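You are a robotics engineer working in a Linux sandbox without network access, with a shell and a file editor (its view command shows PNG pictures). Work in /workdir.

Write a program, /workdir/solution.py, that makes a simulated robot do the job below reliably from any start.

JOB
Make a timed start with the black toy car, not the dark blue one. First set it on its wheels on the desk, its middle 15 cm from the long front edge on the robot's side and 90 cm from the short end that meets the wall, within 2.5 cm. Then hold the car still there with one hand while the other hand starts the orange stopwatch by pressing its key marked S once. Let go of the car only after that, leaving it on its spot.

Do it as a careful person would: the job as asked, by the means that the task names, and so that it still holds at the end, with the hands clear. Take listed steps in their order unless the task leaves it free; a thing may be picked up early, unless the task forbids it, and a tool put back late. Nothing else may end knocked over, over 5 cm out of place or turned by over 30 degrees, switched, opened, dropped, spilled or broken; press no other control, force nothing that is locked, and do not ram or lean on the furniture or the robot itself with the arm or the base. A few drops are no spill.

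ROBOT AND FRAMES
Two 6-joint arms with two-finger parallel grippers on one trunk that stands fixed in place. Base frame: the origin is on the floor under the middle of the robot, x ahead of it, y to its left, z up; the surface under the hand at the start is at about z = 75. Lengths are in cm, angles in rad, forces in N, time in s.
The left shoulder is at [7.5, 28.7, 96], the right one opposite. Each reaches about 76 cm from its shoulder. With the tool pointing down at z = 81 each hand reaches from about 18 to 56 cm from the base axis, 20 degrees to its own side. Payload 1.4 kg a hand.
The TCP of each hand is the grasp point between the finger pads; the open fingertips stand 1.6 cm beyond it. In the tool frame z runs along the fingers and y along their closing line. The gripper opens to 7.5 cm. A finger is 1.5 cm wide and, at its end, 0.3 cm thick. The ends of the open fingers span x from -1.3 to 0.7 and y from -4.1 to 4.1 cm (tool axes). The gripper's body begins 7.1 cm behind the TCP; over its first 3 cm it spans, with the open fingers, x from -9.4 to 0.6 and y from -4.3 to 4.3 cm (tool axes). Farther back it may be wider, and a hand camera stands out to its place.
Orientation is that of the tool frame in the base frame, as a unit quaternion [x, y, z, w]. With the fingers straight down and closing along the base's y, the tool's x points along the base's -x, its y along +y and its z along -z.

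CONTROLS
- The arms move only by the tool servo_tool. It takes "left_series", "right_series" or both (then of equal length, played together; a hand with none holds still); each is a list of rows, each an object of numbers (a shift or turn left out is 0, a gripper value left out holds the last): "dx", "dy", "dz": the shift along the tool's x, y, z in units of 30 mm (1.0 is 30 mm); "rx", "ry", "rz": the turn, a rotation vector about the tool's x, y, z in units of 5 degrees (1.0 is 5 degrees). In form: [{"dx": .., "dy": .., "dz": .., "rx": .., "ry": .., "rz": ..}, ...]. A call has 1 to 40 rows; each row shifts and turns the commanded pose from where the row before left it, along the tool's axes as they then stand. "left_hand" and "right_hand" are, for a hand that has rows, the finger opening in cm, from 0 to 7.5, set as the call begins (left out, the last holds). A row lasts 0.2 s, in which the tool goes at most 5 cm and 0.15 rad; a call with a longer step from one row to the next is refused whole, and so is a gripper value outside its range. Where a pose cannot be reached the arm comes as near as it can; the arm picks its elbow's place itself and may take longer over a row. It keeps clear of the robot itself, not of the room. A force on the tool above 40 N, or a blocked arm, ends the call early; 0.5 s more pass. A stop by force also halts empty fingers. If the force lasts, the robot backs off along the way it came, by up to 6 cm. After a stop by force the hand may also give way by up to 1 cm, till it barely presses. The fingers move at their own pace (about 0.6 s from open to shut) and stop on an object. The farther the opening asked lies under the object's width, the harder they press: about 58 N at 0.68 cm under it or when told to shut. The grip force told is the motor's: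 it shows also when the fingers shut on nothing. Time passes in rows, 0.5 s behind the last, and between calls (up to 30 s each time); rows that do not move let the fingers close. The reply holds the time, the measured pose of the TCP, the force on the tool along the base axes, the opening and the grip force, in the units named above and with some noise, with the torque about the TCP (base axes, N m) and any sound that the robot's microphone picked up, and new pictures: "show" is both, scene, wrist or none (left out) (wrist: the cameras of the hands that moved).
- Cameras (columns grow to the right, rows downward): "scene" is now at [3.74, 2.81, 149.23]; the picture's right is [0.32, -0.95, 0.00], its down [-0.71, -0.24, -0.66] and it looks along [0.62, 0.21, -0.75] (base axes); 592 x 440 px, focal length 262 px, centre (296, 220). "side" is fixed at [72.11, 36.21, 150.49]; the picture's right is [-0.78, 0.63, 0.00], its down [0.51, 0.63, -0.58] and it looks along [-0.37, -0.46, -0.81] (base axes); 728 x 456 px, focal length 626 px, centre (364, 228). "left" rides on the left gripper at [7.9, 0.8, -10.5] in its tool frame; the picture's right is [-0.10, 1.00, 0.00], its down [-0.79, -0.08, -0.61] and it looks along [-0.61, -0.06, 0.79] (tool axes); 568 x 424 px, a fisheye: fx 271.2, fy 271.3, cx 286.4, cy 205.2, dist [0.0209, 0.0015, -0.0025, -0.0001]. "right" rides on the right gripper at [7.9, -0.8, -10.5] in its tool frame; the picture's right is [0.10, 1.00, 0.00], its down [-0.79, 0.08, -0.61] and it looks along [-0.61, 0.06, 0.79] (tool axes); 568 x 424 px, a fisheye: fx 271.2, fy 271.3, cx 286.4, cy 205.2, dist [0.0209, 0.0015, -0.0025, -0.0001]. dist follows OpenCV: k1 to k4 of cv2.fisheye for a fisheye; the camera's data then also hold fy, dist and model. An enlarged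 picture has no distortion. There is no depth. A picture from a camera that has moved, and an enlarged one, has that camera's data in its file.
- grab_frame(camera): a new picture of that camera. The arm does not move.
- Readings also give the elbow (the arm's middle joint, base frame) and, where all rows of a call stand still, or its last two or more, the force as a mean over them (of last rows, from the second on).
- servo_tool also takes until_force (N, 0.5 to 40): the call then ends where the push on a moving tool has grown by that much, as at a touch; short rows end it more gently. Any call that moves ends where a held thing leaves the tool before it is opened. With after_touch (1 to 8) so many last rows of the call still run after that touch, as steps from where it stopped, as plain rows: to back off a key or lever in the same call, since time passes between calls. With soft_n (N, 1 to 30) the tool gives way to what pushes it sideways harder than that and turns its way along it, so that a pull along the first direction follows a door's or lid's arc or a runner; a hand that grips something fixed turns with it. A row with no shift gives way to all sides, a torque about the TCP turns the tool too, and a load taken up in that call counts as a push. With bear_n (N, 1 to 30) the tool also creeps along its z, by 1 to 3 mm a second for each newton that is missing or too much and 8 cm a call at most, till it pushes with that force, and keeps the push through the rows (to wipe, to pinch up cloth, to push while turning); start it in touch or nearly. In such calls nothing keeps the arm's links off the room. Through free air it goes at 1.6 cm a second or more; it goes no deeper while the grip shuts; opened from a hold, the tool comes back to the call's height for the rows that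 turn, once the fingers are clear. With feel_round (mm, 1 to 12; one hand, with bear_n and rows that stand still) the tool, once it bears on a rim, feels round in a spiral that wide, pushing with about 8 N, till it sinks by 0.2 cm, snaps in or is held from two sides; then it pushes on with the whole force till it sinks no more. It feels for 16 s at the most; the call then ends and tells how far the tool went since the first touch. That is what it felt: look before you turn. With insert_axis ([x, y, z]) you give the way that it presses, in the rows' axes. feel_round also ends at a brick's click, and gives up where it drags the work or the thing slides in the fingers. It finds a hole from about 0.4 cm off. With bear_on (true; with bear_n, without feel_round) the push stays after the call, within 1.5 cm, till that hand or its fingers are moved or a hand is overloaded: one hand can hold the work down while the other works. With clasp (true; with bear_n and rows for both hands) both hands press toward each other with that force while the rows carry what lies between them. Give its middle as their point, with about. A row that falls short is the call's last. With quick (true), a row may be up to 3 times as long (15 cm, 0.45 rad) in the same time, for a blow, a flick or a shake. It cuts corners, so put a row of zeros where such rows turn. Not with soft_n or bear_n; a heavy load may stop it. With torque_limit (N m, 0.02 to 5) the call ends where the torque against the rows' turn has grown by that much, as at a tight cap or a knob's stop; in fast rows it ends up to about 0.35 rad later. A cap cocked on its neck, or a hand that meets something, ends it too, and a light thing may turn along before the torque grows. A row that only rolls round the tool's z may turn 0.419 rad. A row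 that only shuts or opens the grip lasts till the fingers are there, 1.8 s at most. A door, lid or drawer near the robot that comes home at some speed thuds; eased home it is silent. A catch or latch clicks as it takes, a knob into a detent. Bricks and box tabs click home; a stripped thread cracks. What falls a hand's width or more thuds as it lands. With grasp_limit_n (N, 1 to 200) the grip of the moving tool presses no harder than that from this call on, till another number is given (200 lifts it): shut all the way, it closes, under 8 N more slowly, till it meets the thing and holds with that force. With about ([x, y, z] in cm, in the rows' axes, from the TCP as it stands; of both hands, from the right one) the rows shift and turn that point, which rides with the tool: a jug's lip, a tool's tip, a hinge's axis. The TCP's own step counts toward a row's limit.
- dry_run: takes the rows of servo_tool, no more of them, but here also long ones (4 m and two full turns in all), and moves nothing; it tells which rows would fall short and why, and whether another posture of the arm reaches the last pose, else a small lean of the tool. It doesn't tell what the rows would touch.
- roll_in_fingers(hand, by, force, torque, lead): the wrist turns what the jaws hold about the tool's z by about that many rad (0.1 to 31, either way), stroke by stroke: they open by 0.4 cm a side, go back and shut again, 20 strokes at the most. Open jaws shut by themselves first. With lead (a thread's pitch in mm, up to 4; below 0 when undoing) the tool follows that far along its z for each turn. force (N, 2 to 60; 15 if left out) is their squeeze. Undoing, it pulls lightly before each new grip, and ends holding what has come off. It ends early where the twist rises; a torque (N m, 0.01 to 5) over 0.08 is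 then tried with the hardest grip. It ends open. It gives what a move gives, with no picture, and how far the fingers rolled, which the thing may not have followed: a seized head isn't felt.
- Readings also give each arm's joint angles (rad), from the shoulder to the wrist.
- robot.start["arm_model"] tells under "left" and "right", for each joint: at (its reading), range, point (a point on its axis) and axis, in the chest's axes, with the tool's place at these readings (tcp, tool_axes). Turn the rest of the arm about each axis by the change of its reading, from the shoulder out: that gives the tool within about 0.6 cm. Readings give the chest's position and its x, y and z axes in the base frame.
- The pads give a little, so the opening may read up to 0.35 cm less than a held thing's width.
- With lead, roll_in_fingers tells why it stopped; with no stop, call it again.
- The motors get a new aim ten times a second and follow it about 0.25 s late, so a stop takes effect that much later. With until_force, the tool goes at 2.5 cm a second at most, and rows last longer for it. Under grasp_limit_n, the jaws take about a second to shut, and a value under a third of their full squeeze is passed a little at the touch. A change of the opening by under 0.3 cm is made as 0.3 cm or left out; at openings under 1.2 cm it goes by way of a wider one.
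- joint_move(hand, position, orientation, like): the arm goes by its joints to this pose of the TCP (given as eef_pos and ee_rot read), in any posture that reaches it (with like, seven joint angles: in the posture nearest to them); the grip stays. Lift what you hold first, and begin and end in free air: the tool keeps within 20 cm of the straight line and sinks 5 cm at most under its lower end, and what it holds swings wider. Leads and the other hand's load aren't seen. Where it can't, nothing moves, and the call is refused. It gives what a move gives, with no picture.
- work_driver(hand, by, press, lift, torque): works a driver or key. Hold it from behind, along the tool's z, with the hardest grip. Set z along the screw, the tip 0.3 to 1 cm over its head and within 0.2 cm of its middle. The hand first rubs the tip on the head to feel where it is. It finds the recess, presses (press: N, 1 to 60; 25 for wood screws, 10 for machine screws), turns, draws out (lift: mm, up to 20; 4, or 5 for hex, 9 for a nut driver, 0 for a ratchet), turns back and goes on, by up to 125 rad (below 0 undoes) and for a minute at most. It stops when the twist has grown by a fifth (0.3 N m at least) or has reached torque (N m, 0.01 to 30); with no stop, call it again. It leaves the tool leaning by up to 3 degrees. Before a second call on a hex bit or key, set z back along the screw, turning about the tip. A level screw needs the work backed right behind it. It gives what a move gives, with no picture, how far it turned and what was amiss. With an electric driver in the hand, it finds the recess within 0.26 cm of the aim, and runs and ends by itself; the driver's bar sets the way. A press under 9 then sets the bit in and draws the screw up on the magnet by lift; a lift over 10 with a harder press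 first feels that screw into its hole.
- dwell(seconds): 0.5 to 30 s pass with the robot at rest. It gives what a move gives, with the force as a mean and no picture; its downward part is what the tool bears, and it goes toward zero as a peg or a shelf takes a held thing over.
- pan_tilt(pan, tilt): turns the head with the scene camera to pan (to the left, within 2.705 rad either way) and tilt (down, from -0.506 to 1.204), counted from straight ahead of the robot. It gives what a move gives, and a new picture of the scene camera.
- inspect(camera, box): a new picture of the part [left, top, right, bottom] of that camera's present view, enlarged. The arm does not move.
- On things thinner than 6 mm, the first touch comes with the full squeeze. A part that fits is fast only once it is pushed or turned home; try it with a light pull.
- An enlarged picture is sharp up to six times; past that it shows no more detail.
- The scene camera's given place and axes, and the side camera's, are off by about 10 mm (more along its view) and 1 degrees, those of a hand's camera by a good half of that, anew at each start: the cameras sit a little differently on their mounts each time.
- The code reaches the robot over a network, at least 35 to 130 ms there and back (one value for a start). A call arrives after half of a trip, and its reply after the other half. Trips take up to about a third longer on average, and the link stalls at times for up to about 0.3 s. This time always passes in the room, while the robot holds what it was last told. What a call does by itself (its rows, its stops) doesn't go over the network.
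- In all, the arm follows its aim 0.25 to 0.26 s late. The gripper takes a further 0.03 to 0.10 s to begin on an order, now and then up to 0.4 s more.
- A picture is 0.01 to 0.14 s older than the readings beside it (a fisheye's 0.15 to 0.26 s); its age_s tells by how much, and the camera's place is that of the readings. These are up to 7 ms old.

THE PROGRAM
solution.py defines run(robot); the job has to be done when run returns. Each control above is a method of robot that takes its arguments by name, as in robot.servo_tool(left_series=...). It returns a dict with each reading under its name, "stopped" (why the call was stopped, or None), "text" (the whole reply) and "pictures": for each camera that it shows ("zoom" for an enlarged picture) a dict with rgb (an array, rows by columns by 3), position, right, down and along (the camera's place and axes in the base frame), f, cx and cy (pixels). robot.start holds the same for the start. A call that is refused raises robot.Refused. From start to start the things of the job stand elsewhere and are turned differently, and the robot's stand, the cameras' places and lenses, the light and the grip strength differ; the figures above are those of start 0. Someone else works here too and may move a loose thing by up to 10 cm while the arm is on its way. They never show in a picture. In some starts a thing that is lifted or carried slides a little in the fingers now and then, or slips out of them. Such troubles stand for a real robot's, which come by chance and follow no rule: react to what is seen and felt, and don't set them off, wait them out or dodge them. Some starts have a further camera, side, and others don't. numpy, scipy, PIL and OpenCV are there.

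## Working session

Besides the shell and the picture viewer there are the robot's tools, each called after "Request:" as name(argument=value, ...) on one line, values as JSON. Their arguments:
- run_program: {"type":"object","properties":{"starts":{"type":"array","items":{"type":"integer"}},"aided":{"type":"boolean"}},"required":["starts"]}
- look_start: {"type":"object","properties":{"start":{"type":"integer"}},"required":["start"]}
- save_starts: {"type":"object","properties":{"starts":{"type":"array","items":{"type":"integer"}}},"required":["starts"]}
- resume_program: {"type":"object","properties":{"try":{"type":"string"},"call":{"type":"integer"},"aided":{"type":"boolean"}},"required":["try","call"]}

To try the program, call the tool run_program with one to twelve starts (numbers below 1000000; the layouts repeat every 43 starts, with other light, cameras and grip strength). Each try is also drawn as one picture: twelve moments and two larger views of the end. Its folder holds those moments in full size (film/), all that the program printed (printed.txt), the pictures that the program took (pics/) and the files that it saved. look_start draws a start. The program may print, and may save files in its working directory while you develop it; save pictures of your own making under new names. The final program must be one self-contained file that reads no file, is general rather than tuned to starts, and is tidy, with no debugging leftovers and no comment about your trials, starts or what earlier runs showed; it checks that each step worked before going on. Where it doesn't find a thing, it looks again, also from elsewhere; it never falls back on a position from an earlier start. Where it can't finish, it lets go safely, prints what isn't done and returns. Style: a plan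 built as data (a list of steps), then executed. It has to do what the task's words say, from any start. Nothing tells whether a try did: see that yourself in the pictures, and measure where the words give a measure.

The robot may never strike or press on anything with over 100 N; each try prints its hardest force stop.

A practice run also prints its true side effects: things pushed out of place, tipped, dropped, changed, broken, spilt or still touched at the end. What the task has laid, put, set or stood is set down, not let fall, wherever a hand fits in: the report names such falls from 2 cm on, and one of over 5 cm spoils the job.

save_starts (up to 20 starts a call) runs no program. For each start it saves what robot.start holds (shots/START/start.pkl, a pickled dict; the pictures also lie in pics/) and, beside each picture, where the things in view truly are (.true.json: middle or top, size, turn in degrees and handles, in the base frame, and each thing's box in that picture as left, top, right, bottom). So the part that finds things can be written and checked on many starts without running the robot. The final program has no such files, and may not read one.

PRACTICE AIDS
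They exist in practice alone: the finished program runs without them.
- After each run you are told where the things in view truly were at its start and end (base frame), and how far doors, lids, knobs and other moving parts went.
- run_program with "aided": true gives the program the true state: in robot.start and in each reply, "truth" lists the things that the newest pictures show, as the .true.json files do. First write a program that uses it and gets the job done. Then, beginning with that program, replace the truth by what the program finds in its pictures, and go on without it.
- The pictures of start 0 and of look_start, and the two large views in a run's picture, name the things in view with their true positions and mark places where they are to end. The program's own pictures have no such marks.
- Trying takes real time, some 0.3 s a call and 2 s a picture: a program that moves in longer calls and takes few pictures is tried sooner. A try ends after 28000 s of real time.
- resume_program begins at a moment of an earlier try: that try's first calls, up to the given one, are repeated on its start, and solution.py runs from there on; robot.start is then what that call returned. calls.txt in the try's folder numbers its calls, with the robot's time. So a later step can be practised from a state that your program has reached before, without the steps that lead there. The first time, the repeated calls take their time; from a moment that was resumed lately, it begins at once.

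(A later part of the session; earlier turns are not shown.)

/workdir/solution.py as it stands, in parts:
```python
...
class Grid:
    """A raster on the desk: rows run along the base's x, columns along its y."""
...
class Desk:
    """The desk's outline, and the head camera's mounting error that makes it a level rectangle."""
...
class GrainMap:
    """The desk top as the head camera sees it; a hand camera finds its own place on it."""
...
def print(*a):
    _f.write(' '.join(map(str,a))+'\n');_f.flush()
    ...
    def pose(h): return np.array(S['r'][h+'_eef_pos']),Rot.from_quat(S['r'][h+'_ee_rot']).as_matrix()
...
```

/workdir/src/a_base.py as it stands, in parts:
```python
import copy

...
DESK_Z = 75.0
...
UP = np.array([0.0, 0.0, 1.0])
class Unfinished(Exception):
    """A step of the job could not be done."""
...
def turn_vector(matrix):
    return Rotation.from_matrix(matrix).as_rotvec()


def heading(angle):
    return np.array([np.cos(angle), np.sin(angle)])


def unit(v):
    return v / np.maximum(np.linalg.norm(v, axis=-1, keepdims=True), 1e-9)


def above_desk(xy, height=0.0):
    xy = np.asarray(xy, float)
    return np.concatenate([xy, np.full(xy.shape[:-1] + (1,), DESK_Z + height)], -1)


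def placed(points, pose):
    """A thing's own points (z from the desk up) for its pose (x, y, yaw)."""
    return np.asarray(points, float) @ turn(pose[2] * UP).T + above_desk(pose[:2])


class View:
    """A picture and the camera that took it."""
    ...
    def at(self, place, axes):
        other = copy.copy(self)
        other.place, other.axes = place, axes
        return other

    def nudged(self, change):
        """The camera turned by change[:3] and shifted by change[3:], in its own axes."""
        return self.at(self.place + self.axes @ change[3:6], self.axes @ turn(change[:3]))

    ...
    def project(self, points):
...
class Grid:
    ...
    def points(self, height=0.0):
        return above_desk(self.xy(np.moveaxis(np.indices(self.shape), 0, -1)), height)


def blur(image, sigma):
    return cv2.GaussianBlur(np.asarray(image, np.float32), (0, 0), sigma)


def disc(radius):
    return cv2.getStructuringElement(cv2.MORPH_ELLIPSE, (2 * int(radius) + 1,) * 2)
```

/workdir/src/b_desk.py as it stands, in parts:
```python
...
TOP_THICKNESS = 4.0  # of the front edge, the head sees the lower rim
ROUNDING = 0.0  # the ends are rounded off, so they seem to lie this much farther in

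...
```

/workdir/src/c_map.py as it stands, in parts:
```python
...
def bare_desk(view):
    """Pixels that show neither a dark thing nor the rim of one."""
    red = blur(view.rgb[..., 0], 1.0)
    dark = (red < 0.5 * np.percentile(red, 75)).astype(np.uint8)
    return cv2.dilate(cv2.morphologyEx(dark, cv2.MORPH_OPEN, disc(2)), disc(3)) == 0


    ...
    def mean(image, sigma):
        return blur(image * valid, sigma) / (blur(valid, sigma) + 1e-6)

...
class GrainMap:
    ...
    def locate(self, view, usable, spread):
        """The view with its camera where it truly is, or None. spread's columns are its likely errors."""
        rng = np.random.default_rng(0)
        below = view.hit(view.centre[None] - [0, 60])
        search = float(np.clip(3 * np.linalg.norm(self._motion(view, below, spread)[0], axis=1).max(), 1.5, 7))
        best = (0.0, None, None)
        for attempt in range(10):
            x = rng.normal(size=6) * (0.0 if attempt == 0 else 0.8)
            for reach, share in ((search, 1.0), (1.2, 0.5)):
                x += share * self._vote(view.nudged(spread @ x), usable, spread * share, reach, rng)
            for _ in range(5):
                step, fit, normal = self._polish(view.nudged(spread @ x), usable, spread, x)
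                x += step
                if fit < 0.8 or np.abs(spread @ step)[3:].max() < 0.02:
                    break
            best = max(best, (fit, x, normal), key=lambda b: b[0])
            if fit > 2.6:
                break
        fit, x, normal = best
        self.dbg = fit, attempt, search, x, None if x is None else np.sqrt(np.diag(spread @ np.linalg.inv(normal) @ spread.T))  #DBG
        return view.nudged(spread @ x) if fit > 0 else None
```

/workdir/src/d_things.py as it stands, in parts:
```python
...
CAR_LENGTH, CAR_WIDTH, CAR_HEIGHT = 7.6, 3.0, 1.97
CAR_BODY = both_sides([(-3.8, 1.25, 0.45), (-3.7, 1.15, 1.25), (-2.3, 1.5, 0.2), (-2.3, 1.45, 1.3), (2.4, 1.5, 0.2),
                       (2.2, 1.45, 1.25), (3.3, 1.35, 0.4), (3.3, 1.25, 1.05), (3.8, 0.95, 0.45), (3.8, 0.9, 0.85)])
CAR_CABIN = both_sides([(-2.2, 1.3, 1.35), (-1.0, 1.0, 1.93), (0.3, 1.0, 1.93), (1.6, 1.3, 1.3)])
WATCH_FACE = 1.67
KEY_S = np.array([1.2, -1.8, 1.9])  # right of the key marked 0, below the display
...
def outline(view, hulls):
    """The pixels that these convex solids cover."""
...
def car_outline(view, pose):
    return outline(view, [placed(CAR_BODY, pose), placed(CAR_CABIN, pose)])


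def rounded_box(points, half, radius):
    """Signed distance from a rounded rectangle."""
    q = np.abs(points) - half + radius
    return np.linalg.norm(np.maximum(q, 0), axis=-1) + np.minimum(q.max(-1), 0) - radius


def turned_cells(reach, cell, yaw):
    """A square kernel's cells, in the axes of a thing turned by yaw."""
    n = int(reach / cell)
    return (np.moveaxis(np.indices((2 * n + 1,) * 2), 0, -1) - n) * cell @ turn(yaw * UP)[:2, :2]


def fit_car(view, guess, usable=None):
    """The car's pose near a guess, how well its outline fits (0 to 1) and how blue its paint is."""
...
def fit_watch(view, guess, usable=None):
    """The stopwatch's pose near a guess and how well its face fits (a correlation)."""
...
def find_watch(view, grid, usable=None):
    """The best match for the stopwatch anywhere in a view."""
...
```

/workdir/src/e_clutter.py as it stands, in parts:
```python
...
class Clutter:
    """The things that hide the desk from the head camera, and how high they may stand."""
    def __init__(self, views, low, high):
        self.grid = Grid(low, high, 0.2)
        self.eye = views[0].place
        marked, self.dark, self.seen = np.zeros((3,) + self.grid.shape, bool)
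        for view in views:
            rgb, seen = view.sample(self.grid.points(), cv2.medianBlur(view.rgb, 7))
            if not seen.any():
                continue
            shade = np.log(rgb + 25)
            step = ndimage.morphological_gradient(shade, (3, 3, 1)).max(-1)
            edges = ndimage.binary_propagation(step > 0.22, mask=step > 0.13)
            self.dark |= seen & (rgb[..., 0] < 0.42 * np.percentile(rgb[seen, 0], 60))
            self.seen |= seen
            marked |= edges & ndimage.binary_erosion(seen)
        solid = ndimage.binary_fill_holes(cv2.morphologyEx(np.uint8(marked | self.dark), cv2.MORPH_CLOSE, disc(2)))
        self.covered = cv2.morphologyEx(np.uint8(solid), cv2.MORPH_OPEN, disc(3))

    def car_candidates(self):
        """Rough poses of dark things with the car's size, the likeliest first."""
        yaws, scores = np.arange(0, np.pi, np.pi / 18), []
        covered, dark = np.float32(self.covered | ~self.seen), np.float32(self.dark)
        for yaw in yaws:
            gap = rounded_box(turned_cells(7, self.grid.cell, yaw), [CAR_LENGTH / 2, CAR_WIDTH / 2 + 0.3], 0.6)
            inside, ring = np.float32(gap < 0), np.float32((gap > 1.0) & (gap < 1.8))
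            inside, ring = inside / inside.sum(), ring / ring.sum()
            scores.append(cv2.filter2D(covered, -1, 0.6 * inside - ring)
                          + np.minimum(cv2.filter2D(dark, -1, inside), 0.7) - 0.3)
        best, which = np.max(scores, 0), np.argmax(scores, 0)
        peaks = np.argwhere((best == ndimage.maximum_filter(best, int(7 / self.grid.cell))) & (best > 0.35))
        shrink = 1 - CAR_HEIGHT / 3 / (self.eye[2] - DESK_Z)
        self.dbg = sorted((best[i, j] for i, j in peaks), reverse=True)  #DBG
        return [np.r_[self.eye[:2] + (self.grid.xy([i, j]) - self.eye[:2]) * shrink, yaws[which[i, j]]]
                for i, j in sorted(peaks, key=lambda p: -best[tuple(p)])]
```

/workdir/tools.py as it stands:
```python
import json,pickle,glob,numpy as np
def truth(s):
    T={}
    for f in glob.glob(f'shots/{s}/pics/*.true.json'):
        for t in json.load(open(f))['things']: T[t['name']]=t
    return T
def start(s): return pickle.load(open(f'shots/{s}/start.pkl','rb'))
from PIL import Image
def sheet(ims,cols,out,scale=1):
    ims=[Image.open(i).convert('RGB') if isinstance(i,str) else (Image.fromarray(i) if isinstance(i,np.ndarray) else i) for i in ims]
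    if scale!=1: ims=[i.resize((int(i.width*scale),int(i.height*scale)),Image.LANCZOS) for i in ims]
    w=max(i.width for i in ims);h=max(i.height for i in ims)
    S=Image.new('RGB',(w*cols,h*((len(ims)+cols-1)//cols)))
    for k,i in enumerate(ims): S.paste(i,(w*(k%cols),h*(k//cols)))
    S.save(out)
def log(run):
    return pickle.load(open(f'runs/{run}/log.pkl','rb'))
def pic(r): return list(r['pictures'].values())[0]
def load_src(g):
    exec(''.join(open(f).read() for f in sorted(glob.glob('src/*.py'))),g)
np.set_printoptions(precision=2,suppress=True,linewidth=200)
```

```bash
cd /workdir && python - <<'E'
s=open('src/e_clutter.py').read()
a=s.index('    def car_candidates')
s=s[:a]+'''        self.height = self.gap = None

    def _behind(self, points):
        """The desk places that these points hide."""
        return self.eye[:2] + (points - self.eye)[..., :2] * (DESK_Z - self.eye[2]) / (points - self.eye)[..., 2:]

    def _read(self, layer, xy):
        index = np.clip(np.rint(self.grid.index(xy)).astype(int), 0, np.array(self.grid.shape) - 1)
        return layer[index[..., 0], index[..., 1]]

    def car_candidates(self):
        """Scores and rough poses of dark things with the car's size, the likeliest first."""
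        yaws, scores = np.arange(0, np.pi, np.pi / 18), []
        covered, dark = np.float32(self.covered | ~self.seen), np.float32(self.dark)
        for yaw in yaws:
            gap = rounded_box(turned_cells(7, self.grid.cell, yaw), [CAR_LENGTH / 2, CAR_WIDTH / 2 + 0.3], 0.6)
            inside, ring = np.float32(gap < 0), np.float32((gap > 1.0) & (gap < 1.8))
            inside, ring = inside / inside.sum(), ring / ring.sum()
            scores.append(cv2.filter2D(covered, -1, 0.4 * inside - ring)
                          + np.minimum(cv2.filter2D(dark, -1, inside), 0.55))
        best, which = np.max(scores, 0), np.argmax(scores, 0)
        peaks = np.argwhere((best == ndimage.maximum_filter(best, int(7 / self.grid.cell))) & (best > 0.45))
        shrink = 1 - CAR_HEIGHT / 3 / (self.eye[2] - DESK_Z)
        found = []
        for i, j in sorted(peaks, key=lambda p: -best[tuple(p)]):
            xy = self.eye[:2] + (self.grid.xy([i, j]) - self.eye[:2]) * shrink
            if all(distance(xy, pose[:2]) > 3 for _, pose in found):
                found.append((float(best[i, j]), np.r_[xy, yaws[which[i, j]]]))
        return found

    def measure(self, car):
        """Works out heights and free room, leaving the car itself out."""
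        own = np.zeros(self.grid.shape, np.uint8)
        cells = self.grid.index(self._behind(placed(np.vstack([CAR_BODY, CAR_CABIN]), car)))
        cv2.fillConvexPoly(own, cv2.convexHull(np.rint(cells[:, ::-1]).astype(np.int32)), 1)
        others = cv2.morphologyEx(self.covered & (1 - cv2.dilate(own, disc(6))), cv2.MORPH_OPEN, disc(4)) > 0
        self.height, standing = np.zeros(self.grid.shape), np.ones(self.grid.shape, bool)
        for level in np.arange(0.5, 20):
            standing &= self._read(others, self._behind(self.grid.points(level)))
            self.height += standing
        self.gap = ndimage.distance_transform_edt(self.height < 2) * self.grid.cell

    def room(self, xy):
        """The distance to the nearest thing."""
        return self._read(self.gap, xy)

    def top(self, xy, radius):
        """How high things may stand within radius of these places."""
        ring = np.array([r * radius * heading(a) for r in (0.5, 1) for a in np.arange(8) * np.pi / 4] + [(0, 0)])
        return self._read(self.height, np.asarray(xy)[..., None, :2] + ring).max(-1)

    def intrusion(self, points):
        """How deep a set of points may reach into things."""
        return np.maximum(DESK_Z + self.top(points, 2.0) + 1.0 - points[..., 2], 0).max(-1)


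class Route:
    """The cheapest ways over the desk to any of the goal cells."""

    STEPS = np.array([(i, j) for i in (-1, 0, 1) for j in (-1, 0, 1) if i or j])

    def __init__(self, grid, goal, room):
        self.grid = grid
        self.toll = 1 + 40 * np.clip(1 - room / 3.0, 0, None) ** 2
        self.cost = np.pad(np.where(goal, 0.0, np.inf), 1, constant_values=np.inf)
        inner, before = self.cost[1:-1, 1:-1], None
        while not np.array_equal(inner, before):
            before = inner.copy()
            for step in self.STEPS:
                beside = np.roll(self.cost, -step, (0, 1))[1:-1, 1:-1]
                np.minimum(inner, beside + self.toll * np.linalg.norm(step), out=inner)

    def ahead(self, xy, stride):
        """The place one stride farther along the way, and whether it is a goal."""
        cell = np.clip(np.rint(self.grid.index(xy)).astype(int), 0, np.array(self.grid.shape) - 1)
        if not np.isfinite(self.cost[tuple(cell + 1)]):
            raise Unfinished("there is no way for the car")
        while self.cost[tuple(cell + 1)] > 0 and distance(self.grid.xy(cell), xy[:2]) < stride:
            onward = self.cost[tuple((cell + 1 + self.STEPS).T)]
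            cell = cell + self.STEPS[np.argmin(onward + self.toll[tuple(cell)] * np.linalg.norm(self.STEPS, axis=1))]
        return self.grid.xy(cell), self.cost[tuple(cell + 1)] == 0
'''
s=s.replace("cv2.MORPH_OPEN, disc(3))\n\n        self.height","cv2.MORPH_OPEN, disc(3))\n        self.height")
open('src/e_clutter.py','w').write(s)
s=open('src/a_base.py').read()
s=s.replace('''def above_desk(''','''def distance(a, b):
    return np.linalg.norm(np.subtract(a, b), axis=-1)


def wrapped(angle):
    return (angle + np.pi) % (2 * np.pi) - np.pi


def above_desk(''')
open('src/a_base.py','w').write(s)
s=open('src/b_desk.py').read().replace("ROUNDING = 0.0","ROUNDING = 0.4")
open('src/b_desk.py','w').write(s)
s=open('src/c_map.py').read().replace("if fit > 0 else None","if fit > 1.8 else None")
open('src/c_map.py','w').write(s)
E
cat > src/f_hand.py <<'E'


# ---------------------------------------------------------------- the robot

def tool_axes(stance):
    """A stance is (yaw, lean, slope): the fingers point down, lean toward yaw, and close along a sloped line."""
    stance = np.asarray(stance, float)
    rotation = Rotation.from_euler("ZXY", stance.reshape(-1, 3)[:, [0, 2, 1]] * [1, 1, -1])
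    return (rotation.as_matrix() * [-1, 1, -1]).reshape(stance.shape + (3,))


def stance_of(axes):
    return Rotation.from_matrix(axes * [-1, 1, -1]).as_euler("ZXY")[[0, 2, 1]] * [1, -1, 1]


def stances(yaws, leans, slopes):
    """Every combination; the yaws are in radians, the leans and slopes in degrees."""
    return np.array(list(itertools.product(wrapped(np.asarray(yaws)), np.radians(leans), np.radians(slopes))))


def finger(opening, side):
    """A finger's hull in the tool frame; the first four points are its flat end."""
    corners = [(x, y, 1.6) for x in (-0.8, 0.7) for y in (0.0, 0.3)]
    corners += [(x, y, z) for x in (-6.0, 0.7) for y in (0.0, 2.6) for z in (-4.2, -7.1)]
    return (np.array(corners) + [0, opening / 2, 0]) * [1, side, 1]


GRIPPER_BODY = np.array(list(itertools.product((-9.4, -4.4, 0.6), (-4.6, 0, 4.6), (-6.4, -10.0))))
WRIST_AND_CAMERA = np.array(list(itertools.product((-8, -1), (-4, 4), (-15, -20)))
                            + list(itertools.product((5, 10), (-2, 2), (-10, -13))), float)


def hand_points(opening):
    return np.vstack([finger(opening, 1), finger(opening, -1), GRIPPER_BODY, WRIST_AND_CAMERA])


class Rig:
    """The robot and its newest readings."""

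    def __init__(self, robot):
        self.robot, self.readings = robot, dict(robot.start)

    def call(self, control, **arguments):
        try:
            reply = getattr(self.robot, control)(**arguments)
        except self.robot.Refused as refusal:
            raise Unfinished(f"{control} was refused: {refusal}") from refusal
        self.readings.update(reply)
        dbg_call(control, arguments, reply)  #DBG
        return reply

    def view(self, control, **arguments):
        return View(next(iter(self.call(control, **arguments)["pictures"].values())))

    def zoom(self, camera, view, point, focal):
        """An enlarged picture around a point, given a present view of that camera."""
        size = np.array(view.rgb.shape[1::-1])
        half = size / 2 * view.focal[0] / focal
        middle = np.clip(view.project(point), half, size - half)
        return self.view("inspect", camera=camera, box=[int(v) for v in np.r_[middle - half, middle + half]])


class Hand:
    """An arm with its gripper and camera. Its poses are those of the grain map, as its camera last found them."""

    STRETCH = 51.1  # from the shoulder to the wrist's first joint

    def __init__(self, rig, name):
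        self.rig, self.name = rig, name
        self.side = 1 if name == "left" else -1
        self.base = np.array([6.0, 30.0 * self.side, rig.readings["chest position"][2]])
        self.mount = np.zeros(6)  # the camera's error on the gripper
        self.offset, self.skew = np.zeros(3), np.eye(3)  # from the pose as read to the true pose
        self.located = False

    def _read(self):
        readings = self.rig.readings
        return (np.array(readings[f"{self.name}_eef_pos"], float),
                Rotation.from_quat(readings[f"{self.name}_ee_rot"]).as_matrix())

    @property
    def opening(self):
        return self.rig.readings[f"{self.name}_gripper_width"]

    @property
    def axes(self):
        return self.skew @ self._read()[1]

    @property
    def stance(self):
        return stance_of(self.axes)

    def where(self, points=(0, 0, 0)):
        """Where points of the tool frame are."""
        return self._read()[0] + self.offset + np.asarray(points, float) @ self.axes.T

    def bearing(self, xy):
        return np.arctan2(xy[1] - self.base[1], xy[0] - self.base[0])

    def spare_reach(self, point, place, stance):
        """How much farther the arm could stretch with this tool point at place; below 0 if it can't get there."""
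        axes = tool_axes(stance)
        tcp, axes = place - axes @ point - self.offset, self.skew.T @ axes
        x, z = axes[..., 0], axes[..., 2]
        wrist = tcp - 16.63 * z - 4.4 * x
        outward = unit((wrist - self.base) * [1, 1, 0])
        across = np.cross(UP, outward)
        link = unit(z - (z * across).sum(-1, keepdims=True) * across)
        arm = wrist - 7.4 * link - self.base - 2 * outward
        length = np.linalg.norm(arm, axis=-1)
        forearm = np.arctan2(arm[..., 2], (arm * outward).sum(-1)) - np.arccos(np.minimum(length / 51.6, 1))
        bend = forearm - np.arctan2(link[..., 2], (link * outward).sum(-1))
        roll = np.arccos(np.clip((np.cross(across, link) * x).sum(-1), -1, 1))
        return np.minimum.reduce([self.STRETCH - length, 50 * (1.53 - np.abs(bend)), 50 * (2.05 - roll)])

    # ------------------------------------------------------------ moving

    def _play(self, rows, **options):
        for first in range(0, len(rows), 40):
            reply = self.rig.call("servo_tool", **{f"{self.name}_series": rows[first:first + 40]}, **options)
            if reply["stopped"]:
                raise Unfinished(f"the {self.name} arm was stopped: {reply['stopped']}")
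        return reply

    def move(self, point, place, stance, pace=1.0, push=None):
        """Takes a tool point straight toward place, pace cm a row, bearing down with push newtons if given."""
        place = np.array(place, float)
        for _ in range(40):
            if self.spare_reach(point, place, stance) < 0 and distance(place[:2], self.base[:2]) > 45:
                place[:2] -= 0.3 * heading(self.bearing(place))
        start, begin = self.where(point), self.stance
        change = np.asarray(stance) - begin
        count = int(max(distance(place, start) / pace, np.abs(change).sum() / min(0.04 * pace, 0.13))) + 1
        share = np.linspace(0, 1, count + 1)[:, None]
        axes = tool_axes(begin + share * change)
        tcp = start + share * (place - start) - axes @ point
        axes = self.skew.T @ axes
        rows = [dict(zip(("dx", "dy", "dz", "rx", "ry", "rz"),
                         np.r_[(tcp[i + 1] - tcp[i]) @ axes[i] / 3,
                               np.degrees(turn_vector(axes[i].T @ axes[i + 1])) / 5].tolist())) for i in range(count)]
        self._play(rows + [{}] * 2, **self._bearing_down(push))

    def _bearing_down(self, push):
        return dict(bear_n=push, insert_axis=(-self._read()[1][2]).tolist()) if push else {}

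    def bear_down(self, push, seconds):
        return self._play([{}] * int(seconds / 0.2), **self._bearing_down(push))

    def rise(self, by, pace=1.0):
        self.move(np.zeros(3), self.where() + by * UP, self.stance, pace)

    def grip(self, opening, force=200):
        self._play([{}] * 5, grasp_limit_n=force, **{f"{self.name}_hand": opening})

    def park(self):
        self.offset, self.skew = np.zeros(3), np.eye(3)
        self.move(np.zeros(3), [20, 46 * self.side, DESK_Z + 27], (0.84 * self.side, 0, 0), 3.0)

    # ------------------------------------------------------------ seeing

    def _as_believed(self, view):
        """A picture of this hand's camera, placed by what is known of the arm's errors."""
        view, tcp = view.nudged(self.mount), self._read()[0]
        return view.at(tcp + self.offset + self.skew @ (view.place - tcp), self.skew @ view.axes)

    def unhidden(self, view):
        """The pixels that the gripper leaves free."""
        hulls = [finger(self.opening, 1), finger(self.opening, -1), GRIPPER_BODY]
        return cv2.dilate(outline(view, [self.where(h) for h in hulls]), disc(4)) == 0

    def look(self, grain_map):
        """A new picture, placed on the map, and its free pixels. It renews the arm's errors."""
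        view = self._as_believed(self.rig.view("grab_frame", camera=self.name))
        free = self.unhidden(view)
        lever = (view.place - self.where()) @ view.axes
        spread = np.block([[0.05 * np.eye(3), np.zeros((3, 3))], [0.05 * np.cross(np.eye(3), lever).T, 1.3 * np.eye(3)]])
        for share in (0.4, 1.0) if self.located else (1.0,):
            found = grain_map.locate(view, free & bare_desk(view), share * spread)
            self.located = found is not None
            if self.located:
                self.skew = found.axes @ view.axes.T @ self.skew
                self.offset = found.place - found.axes @ lever - self._read()[0]
                break
        dbg_look(self, grain_map)  #DBG
        return found or view, free

    def sight_fingertips(self):
        """The camera's error on the gripper, from the open fingertips against bare desk; None if they aren't clear."""
        tcp, axes = self._read()
        tips = tcp + np.array([(0.58, side * (self.opening / 2 + 0.15), 1.4) for side in (-1, 1)]) @ axes.T
        view = self.rig.zoom(self.name, self.rig.view("grab_frame", camera=self.name), tips.mean(0), 640)
        pixels = fingertip_pixels(view)
        if pixels is None:
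            return None
        usual = np.r_[[0.01] * 3, [0.6] * 3]
        fit = least_squares(lambda p: np.r_[(view.nudged(p * usual).project(tips) - pixels).ravel(), p], np.zeros(6))
        return fit.x * usual if np.abs(fit.x).max() < 4 else None


def fingertip_pixels(view):
    """The points of the two dark wedges that reach up from the picture's lower rim."""
    red = blur(view.rgb[..., 0], 1.0)
    labels = ndimage.label(cv2.morphologyEx(np.uint8(red < 0.55 * np.percentile(red, 70)), cv2.MORPH_OPEN, disc(3)))[0]
    dark = np.isin(labels, labels[-1]) & (labels > 0)
    half, found = dark.shape[1] // 2, []
    for first in (0, half):
        part = dark[:, first:first + half]
        top = int(part.any(1).argmax())
        if top < 10 or top + 30 >= len(part) or not 15 < part[top + 30].sum() < 45:
            return None
        found.append((first + np.nonzero(part[top:top + 5])[1].mean(), top))
    return np.array(found)
E
sed -i 's/^import copy$/import copy\nimport itertools/' src/a_base.py
cat > t1.py <<'E'
from tools import *
load_src(globals())
class R: pass
ims=[]
for run in ['005_start7','005_start14','005_start18','005_start30','005_start15','005_start20','006_start26']:
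    L=dict(log(run))
    for n in ['zgoal','zgoal2','zopen']:
        if n in L:
            v=View(pic(L[n])); print(run,n,v.focal,v.centre,v.rgb.shape,np.degrees(turn_vector(View(pic(L[n[1:]])).axes.T@v.axes)),np.ravel(fingertip_pixels(v)))
    if run[-2:] in('26','30'):
      for n in ['open','shut','w5' if 'w5' in L else 'key']:
        r=R(); r.readings=L[n]; h=Hand(r,'left' if n in('w5','key') else 'right'); v=View(pic(L[n])); m=h.unhidden(v); im=v.rgb.copy(); im[~m,1]=im[~m,1]//2+70; ims.append(im)
print([k for k in L['zopen']])
sheet(ims,3,'v/a.png',0.7)
E
python t1.py
```

```text
005_start7 zgoal [1001. 1001.] [146.9 126.9] (440, 592, 3) [  31.03    7.38 -143.25] [None]
005_start7 zgoal2 [1001. 1001.] [146.9 126.9] (440, 592, 3) [ 66.08   0.6  -53.  ] [None]
005_start14 zgoal [1000.1 1000.1] [151.9 182.5] (440, 592, 3) [  31.19    7.29 -143.33] [None]
005_start14 zgoal2 [1000.1 1000.1] [151.9 182.5] (440, 592, 3) [ 66.18   1.36 -53.06] [None]
005_start18 zgoal [998.6 998.6] [210.3 126.3] (440, 592, 3) [  30.73    6.69 -143.46] [None]
005_start18 zgoal2 [998.6 998.6] [210.3 126.3] (440, 592, 3) [ 66.47   0.92 -52.97] [None]
005_start30 zgoal [999.5 999.5] [210.  127.4] (440, 592, 3) [  30.94    6.6  -143.74] [None]
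005_start30 zgoal2 [999.5 999.5] [210.  127.4] (440, 592, 3) [ 66.46   0.82 -52.58] [None]
005_start15 zgoal [997.6 997.6] [ 83.8 128.2] (440, 592, 3) [  31.24    7.11 -143.04] [None]
005_start15 zgoal2 [997.6 997.6] [ 83.8 128.2] (440, 592, 3) [ 66.25   1.54 -53.37] [None]
005_start20 zgoal [999. 999.] [153.9 180.9] (440, 592, 3) [  31.4     6.98 -143.03] [None]
005_start20 zgoal2 [999. 999.] [153.9 180.9] (440, 592, 3) [ 66.38   1.18 -52.96] [None]
006_start26 zopen [616.2 616.2] [284.5 326.7] (568, 568, 3) [-0.  0. -0.] [None]
['stopped', 'text', '2.27 times; it has an f, cx and cy of its own', 'truth', 'pictures']
```

View /workdir/v/a.png

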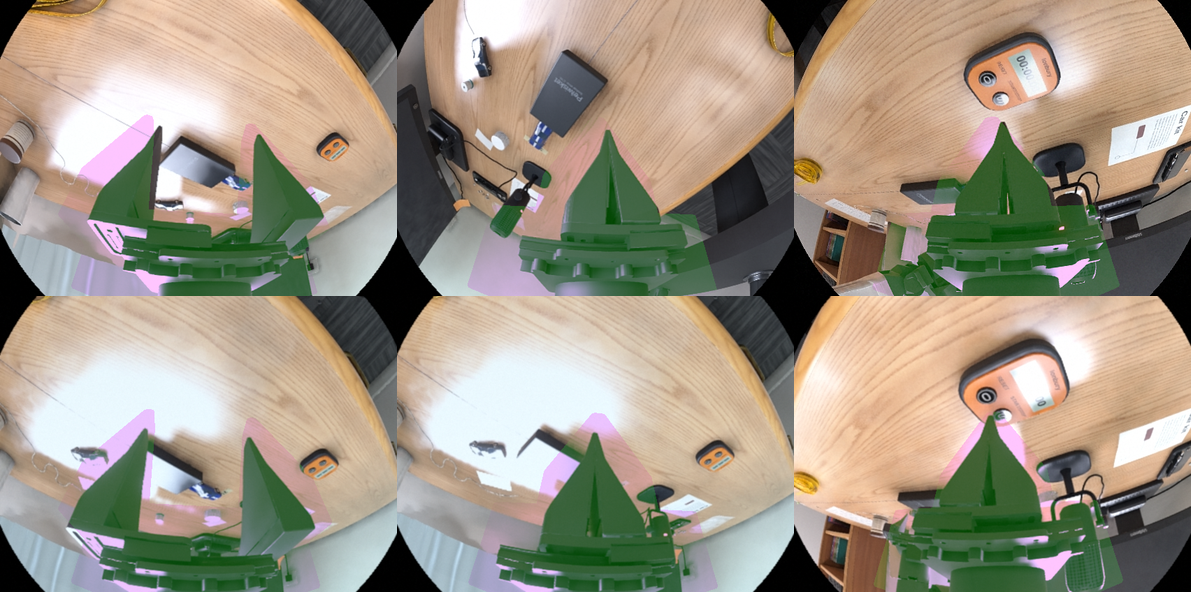

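```bash
cd /workdir && python - <<'E'
s=open('src/f_hand.py').read()
a=s.index('def finger(');b=s.index('GRIPPER_BODY =')
s=s[:a]+'''def finger(opening, side):
    """A finger's corners in the tool frame, four to a cross-section, from its flat end back."""
    sections = [(1.6, -0.8, 0.3), (-1.4, -3.4, 0.9), (-4.5, -6.0, 2.3), (-7.1, -6.0, 2.3)]
    corners = [(x, y, z) for z, back, thick in sections for x in (back, 0.7) for y in (0.0, thick)]
    return (np.array(corners) + [0, opening / 2, 0]) * [1, side, 1]


'''+s[b:]
s=s.replace('''        hulls = [finger(self.opening, 1), finger(self.opening, -1), GRIPPER_BODY]
''','''        fingers = [finger(self.opening, side) for side in (1, -1)]
        hulls = [GRIPPER_BODY] + [f[:8] for f in fingers] + [f[4:] for f in fingers]
''')
open('src/f_hand.py','w').write(s)
E
cat > src/g_job.py <<'E'


# ---------------------------------------------------------------- the job

MAP_LOW, MAP_HIGH = (15, -60), (100, 60)
HEAD_LOOKS = [[(0.5, 0.9), (-0.55, 0.9), (0.0, 1.0)],
              [(0.8, 0.7), (-0.8, 0.7), (0.3, 1.1), (-0.3, 1.1), (0.05, 0.95)]]
ROOF = np.array([-0.35, 0.0, CAR_HEIGHT])  # in the car's own axes
PINCH = np.array([0.0, 0.0, 1.3])  # the tool point that goes to the car's middle
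PRESSING_POINT = np.array([0.3, 0.0, 1.6])  # the tool point that goes to the key
JAWS_OPEN, GRIP_FORCE = 5.6, 20
TIP_CLEARANCE = 0.45  # of the fingertips over the desk, in a grasp
CARRY_HEIGHT = 2.0


class Job:
    """What is known of the desk and the things on it, and the steps that act on them."""

    def __init__(self, robot):
        self.rig = Rig(robot)
        self.hands = [Hand(self.rig, "left"), Hand(self.rig, "right")]
        self.head_looks = itertools.cycle(HEAD_LOOKS)
        self.presser = self.holder = self.head_view = self.desk = self.grain = self.clutter = None
        self.car = self.watch = None  # x, y, yaw
        self.held_height = self.held_lean = self.held_turn = None
        self.not_the_car = []
        self.started = False

    # ------------------------------------------------------------ looking

    def head_zoom(self, xy, focal):
        zoom = self.rig.zoom("scene", self.head_view, above_desk(xy[:2]), focal)
        return zoom.nudged(self.desk.mount)

    def clear_hands(self):
        """Lifts both hands off whatever they touch and takes them to the sides."""
        for hand in sorted(self.hands, key=lambda h: h is self.holder):
            if hand.where()[2] < DESK_Z + 12:
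                hand.rise(3, 0.6)
                hand.rise(DESK_Z + 14 - hand.where()[2], 2.0)
            hand.park()

    def survey_desk(self):
        views = [self.rig.view("pan_tilt", pan=pan, tilt=tilt) for pan, tilt in next(self.head_looks)]
        self.desk = Desk(views)
        if not self.desk.trusted:
            raise Unfinished("the desk's edges were not found")
        self.head_view = views[-1].nudged(self.desk.mount)
        dbg_desk(self)  #DBG

    def find_things(self):
        tiles = [self.head_zoom((x, y), 1050) for x in (38, 66) for y in (-35, 0, 35)]
        self.grain = GrainMap(tiles, MAP_LOW, MAP_HIGH)
        self.clutter = Clutter(tiles, MAP_LOW, MAP_HIGH)
        self.car, self.watch = self.pick_car(self.clutter), self.pick_watch(tiles)
        for hand, y in itertools.product(self.hands, (8, 30)):
            if self.car is None or self.watch is None:
                hand.move(PINCH, above_desk((46, y * hand.side), 22), (-1.2 * hand.side, 0, 0.35 * hand.side), 3.0)
                view, free = hand.look(self.grain)
                hand.park()
                if self.car is None:
                    self.car = self.pick_car(Clutter([view], MAP_LOW, MAP_HIGH), view, free)
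                if self.watch is None:
                    self.watch = self.pick_watch([view], free)
        if self.car is None or self.watch is None:
            raise Unfinished(f"the {'black car' if self.car is None else 'stopwatch'} was not found")
        self.clutter.measure(self.car)
        self.presser, self.holder = self.hands if self.watch[1] > self.desk.spot[1] else self.hands[::-1]
        dbg_things(self)  #DBG

    def pick_car(self, clutter, view=None, free=None):
        """The pose of the candidate that is most like a car without being blue."""
        found = []
        candidates = [(score, guess) for score, guess in clutter.car_candidates()
                      if self.desk.measure(guess)[0] > 3 and min(distance(guess[:2], h.base[:2]) for h in self.hands) < 80]
        for score, guess in candidates[:8]:
            pose, quality, blue = fit_car(view or self.head_zoom(guess, 1400), guess, free)
            note("candidate", pose, "s%.2f q%.2f b%.2f" % (score, quality, blue))  #DBG
            if quality > 0.6 and blue < BLUE_PAINT:
                doubts = sum(distance(pose[:2], xy) < 3 for xy in self.not_the_car)
                found.append((score + quality - 0.25 * doubts, pose))
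                if found[-1][0] > 1.8:
                    break
        return max(found, key=lambda f: f[0])[1] if found else None

    def pick_watch(self, views, free=None):
        grid = Grid(MAP_LOW, MAP_HIGH, 0.3)
        pose, likeness = max((find_watch(view, grid, free) for view in views), key=lambda f: f[1])
        return pose if likeness > 0.75 else None

    def see_car(self, hand):
        """Renews the car's pose with a hand's camera."""
        view, free = hand.look(self.grain)
        pose, quality, blue = fit_car(view, self.car, free)
        dbg_car(self, hand, view, free, pose, quality, blue)  #DBG
        if quality < 0.6:
            pose = self.pick_car(Clutter([view], self.car[:2] - 18, self.car[:2] + 18), view, free)
        if pose is None or distance(pose[:2], self.car[:2]) > 3.5:
            self.not_the_car.append(self.car[:2])
            raise Unfinished("the black car is not where it was")
        self.car = pose

    def see_watch(self, hand):
        """Renews the stopwatch's pose with a hand's camera."""
        view, free = hand.look(self.grain)
        pose, likeness = fit_watch(view, self.watch, free)
        dbg_watch(self, hand, view, free, pose, likeness)  #DBG
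        if likeness < 0.75:
            pose = self.pick_watch([view], free)
        if pose is None:
            raise Unfinished("the stopwatch is not where it was")
        self.watch = pose

    def sight_fingertips(self):
        for hand in self.hands:
            places = Grid((34, -40), (48, 40), 2.0).points(8.0).reshape(-1, 3)
            merit = np.minimum(self.clutter.room(places), 10) - 0.1 * np.abs(places[:, 1] - 20 * hand.side)
            for yaw in (-1.2, 1.2, 0.0):
                if not hand.mount.any():
                    self.travel(hand, PINCH, places[merit.argmax()], (yaw * hand.side, 0, 0))
                    hand.grip(7.5)
                    mount = hand.sight_fingertips()
                    hand.mount = hand.mount if mount is None else mount
                    note("mount", hand.name, places[merit.argmax()], mount, hand.opening)  #DBG
            if not hand.mount.any():
                raise Unfinished(f"the {hand.name} fingertips were not seen")
            dbg_touch(self, hand)  #DBG
            if hand is self.presser:
                hand.park()

    # ------------------------------------------------------------ moving

    def travel(self, hand, point, place, stance):
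        """Takes a free hand to a place, high enough for whatever stands on the way."""
        way = np.linspace(hand.where(point), place, 20)
        height = max(DESK_Z + min(self.clutter.top(way, 8).max(), 16) + 5, place[2] + 3)
        if way[0, 2] < height - 2:
            hand.rise(height - way[0, 2], 2.0)
        hand.move(point, np.r_[place[:2], height], stance, 2.5)
        hand.move(point, place, stance, 1.5)

    @staticmethod
    def home_in(hand, see, aim, stages):
        """Comes down on a thing by (height, tolerance) stages; aim gives the tool point, its place and the stance."""
        for height, tolerance in stages:
            for attempt in range(8):
                point, place, stance = aim()
                miss = place + height * UP - hand.where(point)
                note("  miss", height, miss, np.degrees(stance), np.degrees(hand.stance))  #DBG
                if np.linalg.norm(miss) < tolerance * (1 + attempt / 8):
                    break
                hand.move(point, place + height * UP, stance, 0.6)
                see(hand)
            else:
                raise Unfinished(f"the {hand.name} hand did not get to its place")

    # ------------------------------------------------------------ the car

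    def rate_grasps(self, xy, spare):
        """Stances for a grasp across the car if it stood at xy, their heights, and their costs."""
        options = stances(self.car[2] + [0, np.pi], (-20, -10, 0, 10, 20), (-8, 0, 8))
        axes = tool_axes(options)
        points = (hand_points(JAWS_OPEN) - PINCH) @ axes.transpose(0, 2, 1)
        heights = TIP_CLEARANCE - points[..., 2].min(1)
        places = above_desk(xy)[..., None, :] + heights[:, None] * UP
        jaws = placed([(x, y, 0) for x in (-1.5, 1.5) for y in (-3.4, 3.4)], [0, 0, self.car[2]])
        fits = self.holder.spare_reach(PINCH, places, options) > spare
        fits &= self.clutter.room(above_desk(xy)[..., None, :] + jaws).min(-1, keepdims=True) > 0.6 * spare
        return options, heights, np.where(fits, (options[:, 1] / 0.35) ** 2 + (options[:, 2] / 0.12) ** 2, np.inf)

    def least_cramped(self, hand, point, place, options, costs):
        """The index of the stance with the least cost, counting how near the hand comes to other things."""
        points = place + (hand_points(hand.opening) - point) @ tool_axes(options).transpose(0, 2, 1)
        costs = costs + self.clutter.intrusion(points[:, 32:])
        if not np.isfinite(costs.min()):
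            raise Unfinished(f"the {hand.name} hand cannot reach there")
        return int(costs.argmin())

    def draw_car_near(self):
        """If the car stands too far off or too cramped for a grasp, slides it with a fingertip on its roof."""
        hand = self.holder
        if np.isfinite(self.rate_grasps(self.car[:2], 0.8)[2]).any():
            return
        grid = Grid(self.car[:2] - 35, self.car[:2] + 35, 1.0)
        cells = grid.points()[..., :2]
        room = self.clutter.room(above_desk(cells)[..., None, :] + placed(CAR_BODY, [0, 0, self.car[2]])).min(-1)
        room *= distance(cells, hand.base[:2]) < distance(self.car[:2], hand.base[:2]) + 1
        route = Route(grid, (self.rate_grasps(cells, 2.5)[2].min(-1) < 2.5) & (room > 2.5), room)

        def aim(roof=None):
            roof = placed(ROOF, self.car) if roof is None else roof
            options = stances([hand.bearing(roof) - 1.6 * hand.side], [0], hand.side * np.arange(30, 66, 2))
            tip = np.array([0.0, -0.3 * hand.side, 1.6])
            short = np.maximum(1.2 - hand.spare_reach(tip, roof, options), 0)
            return tip, roof, options[np.argmin(short + np.abs(options[:, 2]))]

        hand.grip(0.0)
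        tip, roof, stance = aim()
        self.travel(hand, tip, roof + 6 * UP, stance)
        self.see_car(hand)
        self.home_in(hand, self.see_car, aim, [(3.0, 1.2), (0.9, 0.4)])
        hand.bear_down(2, 1.6)
        self.see_car(hand)
        for _ in range(15):
            if distance(hand.where(tip), placed(ROOF, self.car)) > 1.3:
                raise Unfinished("the fingertip slid off the car's roof")
            target, arrived = route.ahead(self.car, 4.0)
            if arrived and distance(target, self.car[:2]) < 1.2:
                break
            before = hand.where(tip)
            hand.move(*aim(before + np.r_[target - self.car[:2], 0]), pace=0.5, push=2)
            self.car[:2] += (hand.where(tip) - before)[:2]
            self.see_car(hand)
        hand.rise(5, 0.5)
        self.see_car(hand)

    def grasp_car(self):
        hand = self.holder
        options, heights, costs = self.rate_grasps(self.car[:2], 0.3)
        choice = self.least_cramped(hand, PINCH, above_desk(self.car[:2], 1.0), options, costs)
        stance, height = options[choice], heights[choice]

        def aim():
            stance[0] += wrapped(2 * (self.car[2] - stance[0])) / 2
            return PINCH, above_desk(self.car[:2], height), stance

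        self.travel(hand, PINCH, above_desk(self.car[:2], 7), stance)
        hand.grip(JAWS_OPEN)
        self.see_car(hand)
        self.home_in(hand, self.see_car, aim, [(2.6, 0.6), (0.0, 0.35)])
        self.held_height, self.held_lean = hand.where(PINCH)[2] - DESK_Z, hand.stance[1]
        self.held_turn = self.car[2] - stance[0]
        hand.grip(0.0, GRIP_FORCE)
        self.check_grip()

    def check_grip(self):
        note("  grip", self.holder.opening, self.rig.readings[self.holder.name + "_grip_force"])  #DBG
        if not CAR_WIDTH - 0.8 < self.holder.opening < CAR_WIDTH + 0.4:
            raise Unfinished("the car is not between the fingers")

    def pressing_stance(self, avoid):
        """A stance for the key that keeps the camera on the display's side and the hand away from these points."""
        hand, key = self.presser, placed(KEY_S, self.watch)
        options = stances(np.radians(np.arange(-180, 180, 15)), (8, 20), (-10, 0, 10))
        points = key + (hand_points(0.0) - PRESSING_POINT) @ tool_axes(options).transpose(0, 2, 1)
        gap = distance(points[:, :, None], avoid).min((1, 2))
        costs = (np.abs(wrapped(options[:, 0] - self.watch[2] + np.pi / 2)) + 4 * np.abs(options[:, 1:]).sum(1)
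                 + np.maximum(7 - gap, 0))
        costs[hand.spare_reach(PRESSING_POINT, key + 5 * UP, options) < 3] = np.inf
        return options[self.least_cramped(hand, PRESSING_POINT, key, options, costs)]

    def carry_car(self):
        """Carries the car low and round other things, turning the hand so as to leave room at the stopwatch."""
        hand, spot = self.holder, above_desk(self.desk.spot, self.held_height + CARRY_HEIGHT)
        options = stances(np.radians(np.arange(-180, 180, 10)), [np.degrees(self.held_lean)], [0])
        points = spot + (hand_points(CAR_WIDTH) - PINCH) @ tool_axes(options).transpose(0, 2, 1)
        gap = distance(points[..., :2], self.watch[:2]).min(1)
        costs = np.abs(options[:, 0] - hand.stance[0]) + np.maximum(18 - gap, 0)
        costs[hand.spare_reach(PINCH, spot, options) < 3] = np.inf
        final = options[self.least_cramped(hand, PINCH, spot, options, costs)]
        grid = Grid(self.desk.spot - [10, 50], self.desk.spot + [45, 50], 1.0)
        cells = grid.points()[..., :2]
        route = Route(grid, distance(cells, self.desk.spot) < 0.5, self.clutter.room(cells) - CAR_LENGTH / 2 - 1)
        place, stance, arrived = np.r_[self.car[:2], spot[2]], hand.stance, False
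        for _ in range(20):
            hand.move(PINCH, place, stance, 1.0)
            self.check_grip()
            hand.look(self.grain)
            if arrived:
                break
            place[:2], arrived = route.ahead(place, 8.0)
        hand.move(PINCH, spot, final, 2.0)
        self.check_grip()
        hand.look(self.grain)

    def set_car_down(self):
        """Stands the car on its spot and keeps hold of it."""
        hand = self.holder
        place, stance = above_desk(self.desk.spot, self.held_height), (hand.stance[0], self.held_lean, 0.0)
        for _ in range(3):
            self.home_in(hand, lambda h: h.look(self.grain), lambda: (PINCH, place, stance), [(1.0, 0.5)])
            hand.bear_down(2, 2.0)
            self.check_grip()
            self.car = np.r_[hand.where(PINCH)[:2], hand.stance[0] + self.held_turn]
            self.see_car(hand)
            if distance(self.car[:2], self.desk.spot) < 0.9:
                return
            place[:2] = hand.where(PINCH)[:2] + self.desk.spot - self.car[:2]
            hand.rise(1.5, 0.5)
        raise Unfinished("the car did not come to stand on its spot")

    # ------------------------------------------------------------ the stopwatch

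    def start_stopwatch(self):
        hand = self.presser
        stance = self.pressing_stance(self.holder.where(hand_points(CAR_WIDTH)))
        hand.grip(0.0)
        self.travel(hand, PRESSING_POINT, placed(KEY_S, self.watch) + 7 * UP, stance)
        self.see_watch(hand)
        self.home_in(hand, self.see_watch, lambda: (PRESSING_POINT, placed(KEY_S, self.watch), stance),
                     [(3.0, 1.0), (0.8, 0.25)])
        self.check_grip()
        dbg_press(self, hand)  #DBG
        hand.rise(6, 0.8)
        dbg_display(self)  #DBG

    def let_go(self):
        self.holder.grip(JAWS_OPEN)

    def check_result(self):
        pose, quality, _ = fit_car(self.head_zoom(self.car, 1400), self.car)
        note("final", self.desk.measure(pose), quality)  #DBG


# ---------------------------------------------------------------- the plan

PLAN = [Job.clear_hands, Job.survey_desk, Job.find_things, Job.sight_fingertips, Job.draw_car_near, Job.grasp_car,
        Job.carry_car, Job.set_car_down, Job.start_stopwatch, Job.let_go, Job.clear_hands, Job.check_result]


def run(robot):
    job = Job(robot)
    try:
        for step in PLAN:
            note("==", step.__name__, job.rig.readings["clock"])  #DBG
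            step(job)
    except Unfinished as e:
        note("FAILED", e)
    finally:
        dbg_end(job)  #DBG
E
cat > dbg.txt <<'E'

import pickle, traceback
np.set_printoptions(precision=2,suppress=True,linewidth=200)
_f=open('out.txt','w'); _G=dict(T={},calls=[],ims=[],job=None,views=[])
def note(*a):
    _f.write(' '.join(map(str,a))+'\n');_f.flush()
def dbg_call(c,a,r):
    for t in r.get('truth') or []: _G['T'][t['name']]=t
    _G['calls'].append((c,{k:v for k,v in r.items()}))
    if c=='servo_tool':
        x=[l for l in r['text'].splitlines() if not l.startswith(('left_','right_','chest','head','clock'))]
        if r['stopped'] or 'bear_n' in a or any('sound' in l or 'hear' in l for l in x): note('   text',r['stopped'],x)
def dbg_desk(j):
    _G['job']=j; note('desk',j.desk.spot,np.degrees(j.desk.yaw),j.desk.dbg[0])
def _true(n):
    T=_G['T']
    if n not in T or 'oak desk' not in T: return np.full(3,np.nan)
    cor=np.array(T['oak desk']['centre'][:2])+[-37.85,91.5]; p=T[n]['centre']
    return np.r_[_G['job'].desk.point(p[0]-cor[0],cor[1]-p[1]),p[2]]
def dbg_things(j):
    note('car',j.car,_true('black toy car'),'watch',j.watch,_true('stopwatch'))
def dbg_look(h,m):
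    note(' look',h.name[0],'fit %.1f/%d'%m.dbg[:2],'pinch',h.where(PINCH),'off',h.offset,np.degrees(turn_vector(h.skew)).round(1),'F',h.rig.readings[h.name+'_wrist_force'])
def _keep(im,h,v,label):
    c=v.project(h.where([0.5,0,1.5])); im=cv2.getRectSubPix(im,(300,240),(float(round(c[0]))+.5,float(round(c[1]))-19.5))
    cv2.putText(im,'%d %s'%(len(_G['ims']),label),(2,14),0,.5,(255,0,0),2); _G['ims'].append(im)
def dbg_car(j,h,v,free,p,q,b):
    t=_true('black toy car'); T=_G['T'].get('black toy car',{})
    note('   car#%d'%len(_G['ims']),p[:2],'%.0f'%np.degrees(p[2]),'q%.2f b%.2f'%(q,b),*(['err',p[:2]-t[:2],'z',t[2],T.get('yaw'),T.get('tilt')] if T else []))
    im=v.rgb.copy(); o=car_outline(v,p); im[o>cv2.erode(o,disc(1))]=(0,255,0); f=np.uint8(free); im[f>cv2.erode(f,disc(1))]=(255,255,0)
    _keep(im,h,v,'q%.2f'%q); _G['views'].append((vars(v),free,j.car.copy()))
def dbg_watch(j,h,v,free,p,q):
    note('   watch#%d'%len(_G['ims']),p,'q%.2f'%q,'keyerr',(placed(KEY_S,p)-_true('stopwatch start-stop key'))[:2],'tip-key',h.where(PRESSING_POINT)-placed(KEY_S,p))
    im=v.rgb.copy()
    for x in (placed(KEY_S,p),h.where(PRESSING_POINT)): cv2.circle(im,tuple(int(round(a)) for a in v.project(x)),2,(0,255,0),-1)
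    _keep(im,h,v,'q%.2f'%q); _G['views'].append((vars(v),free,j.watch.copy()))
def dbg_touch(j,h):
    h.look(j.grain); h.grip(0); p=h.where(PINCH); st=(h.stance[0],0,0)
    for z in (3,1.3):
        h.move(PINCH,above_desk(p[:2],z),st); h.look(j.grain)
    h.bear_down(2,2.0); h.look(j.grain); note('TOUCH',h.name,h.where(hand_points(h.opening))[:,2].min()-75,h.opening)
    h.rise(8)
def dbg_press(j,h):
    for F in (1,2,4,6):
        h.bear_down(F,1.6); j.see_watch(h); note('PRESS',F,_G['T'].get('stopwatch start-stop key'))
def dbg_display(j):
    for i in range(2):
        j.see_watch(j.presser); j.rig.call('dwell',seconds=1)
def dbg_end(j):
    note('END',j.rig.readings['clock'],len(_G['calls']))
    pickle.dump(_G['calls'],open('log.pkl','wb')); pickle.dump(_G['views'],open('views.pkl','wb')); pickle.dump(_G['ims'],open('ims.pkl','wb'))
E
cat > build.sh <<'E'
#!/bin/bash
cd /workdir
if [ "$1" = final ]; then cat src/*.py | grep -v '#DBG$' > solution.py; else cat src/*.py dbg.txt > solution.py; fi
python -m py_compile solution.py
E
chmod +x build.sh
sed -i 's/^WATCH_FACE = 1.67/BLUE_PAINT = 0.17  # fit_car rates the dark blue car above this\nWATCH_FACE = 1.67/' src/d_things.py
sed -i 's/stances(self.car\[2\] + \[0, np.pi\]/stances([self.car[2], self.car[2] + np.pi]/' src/g_job.py
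./build.sh
```

```text
(no output)
```

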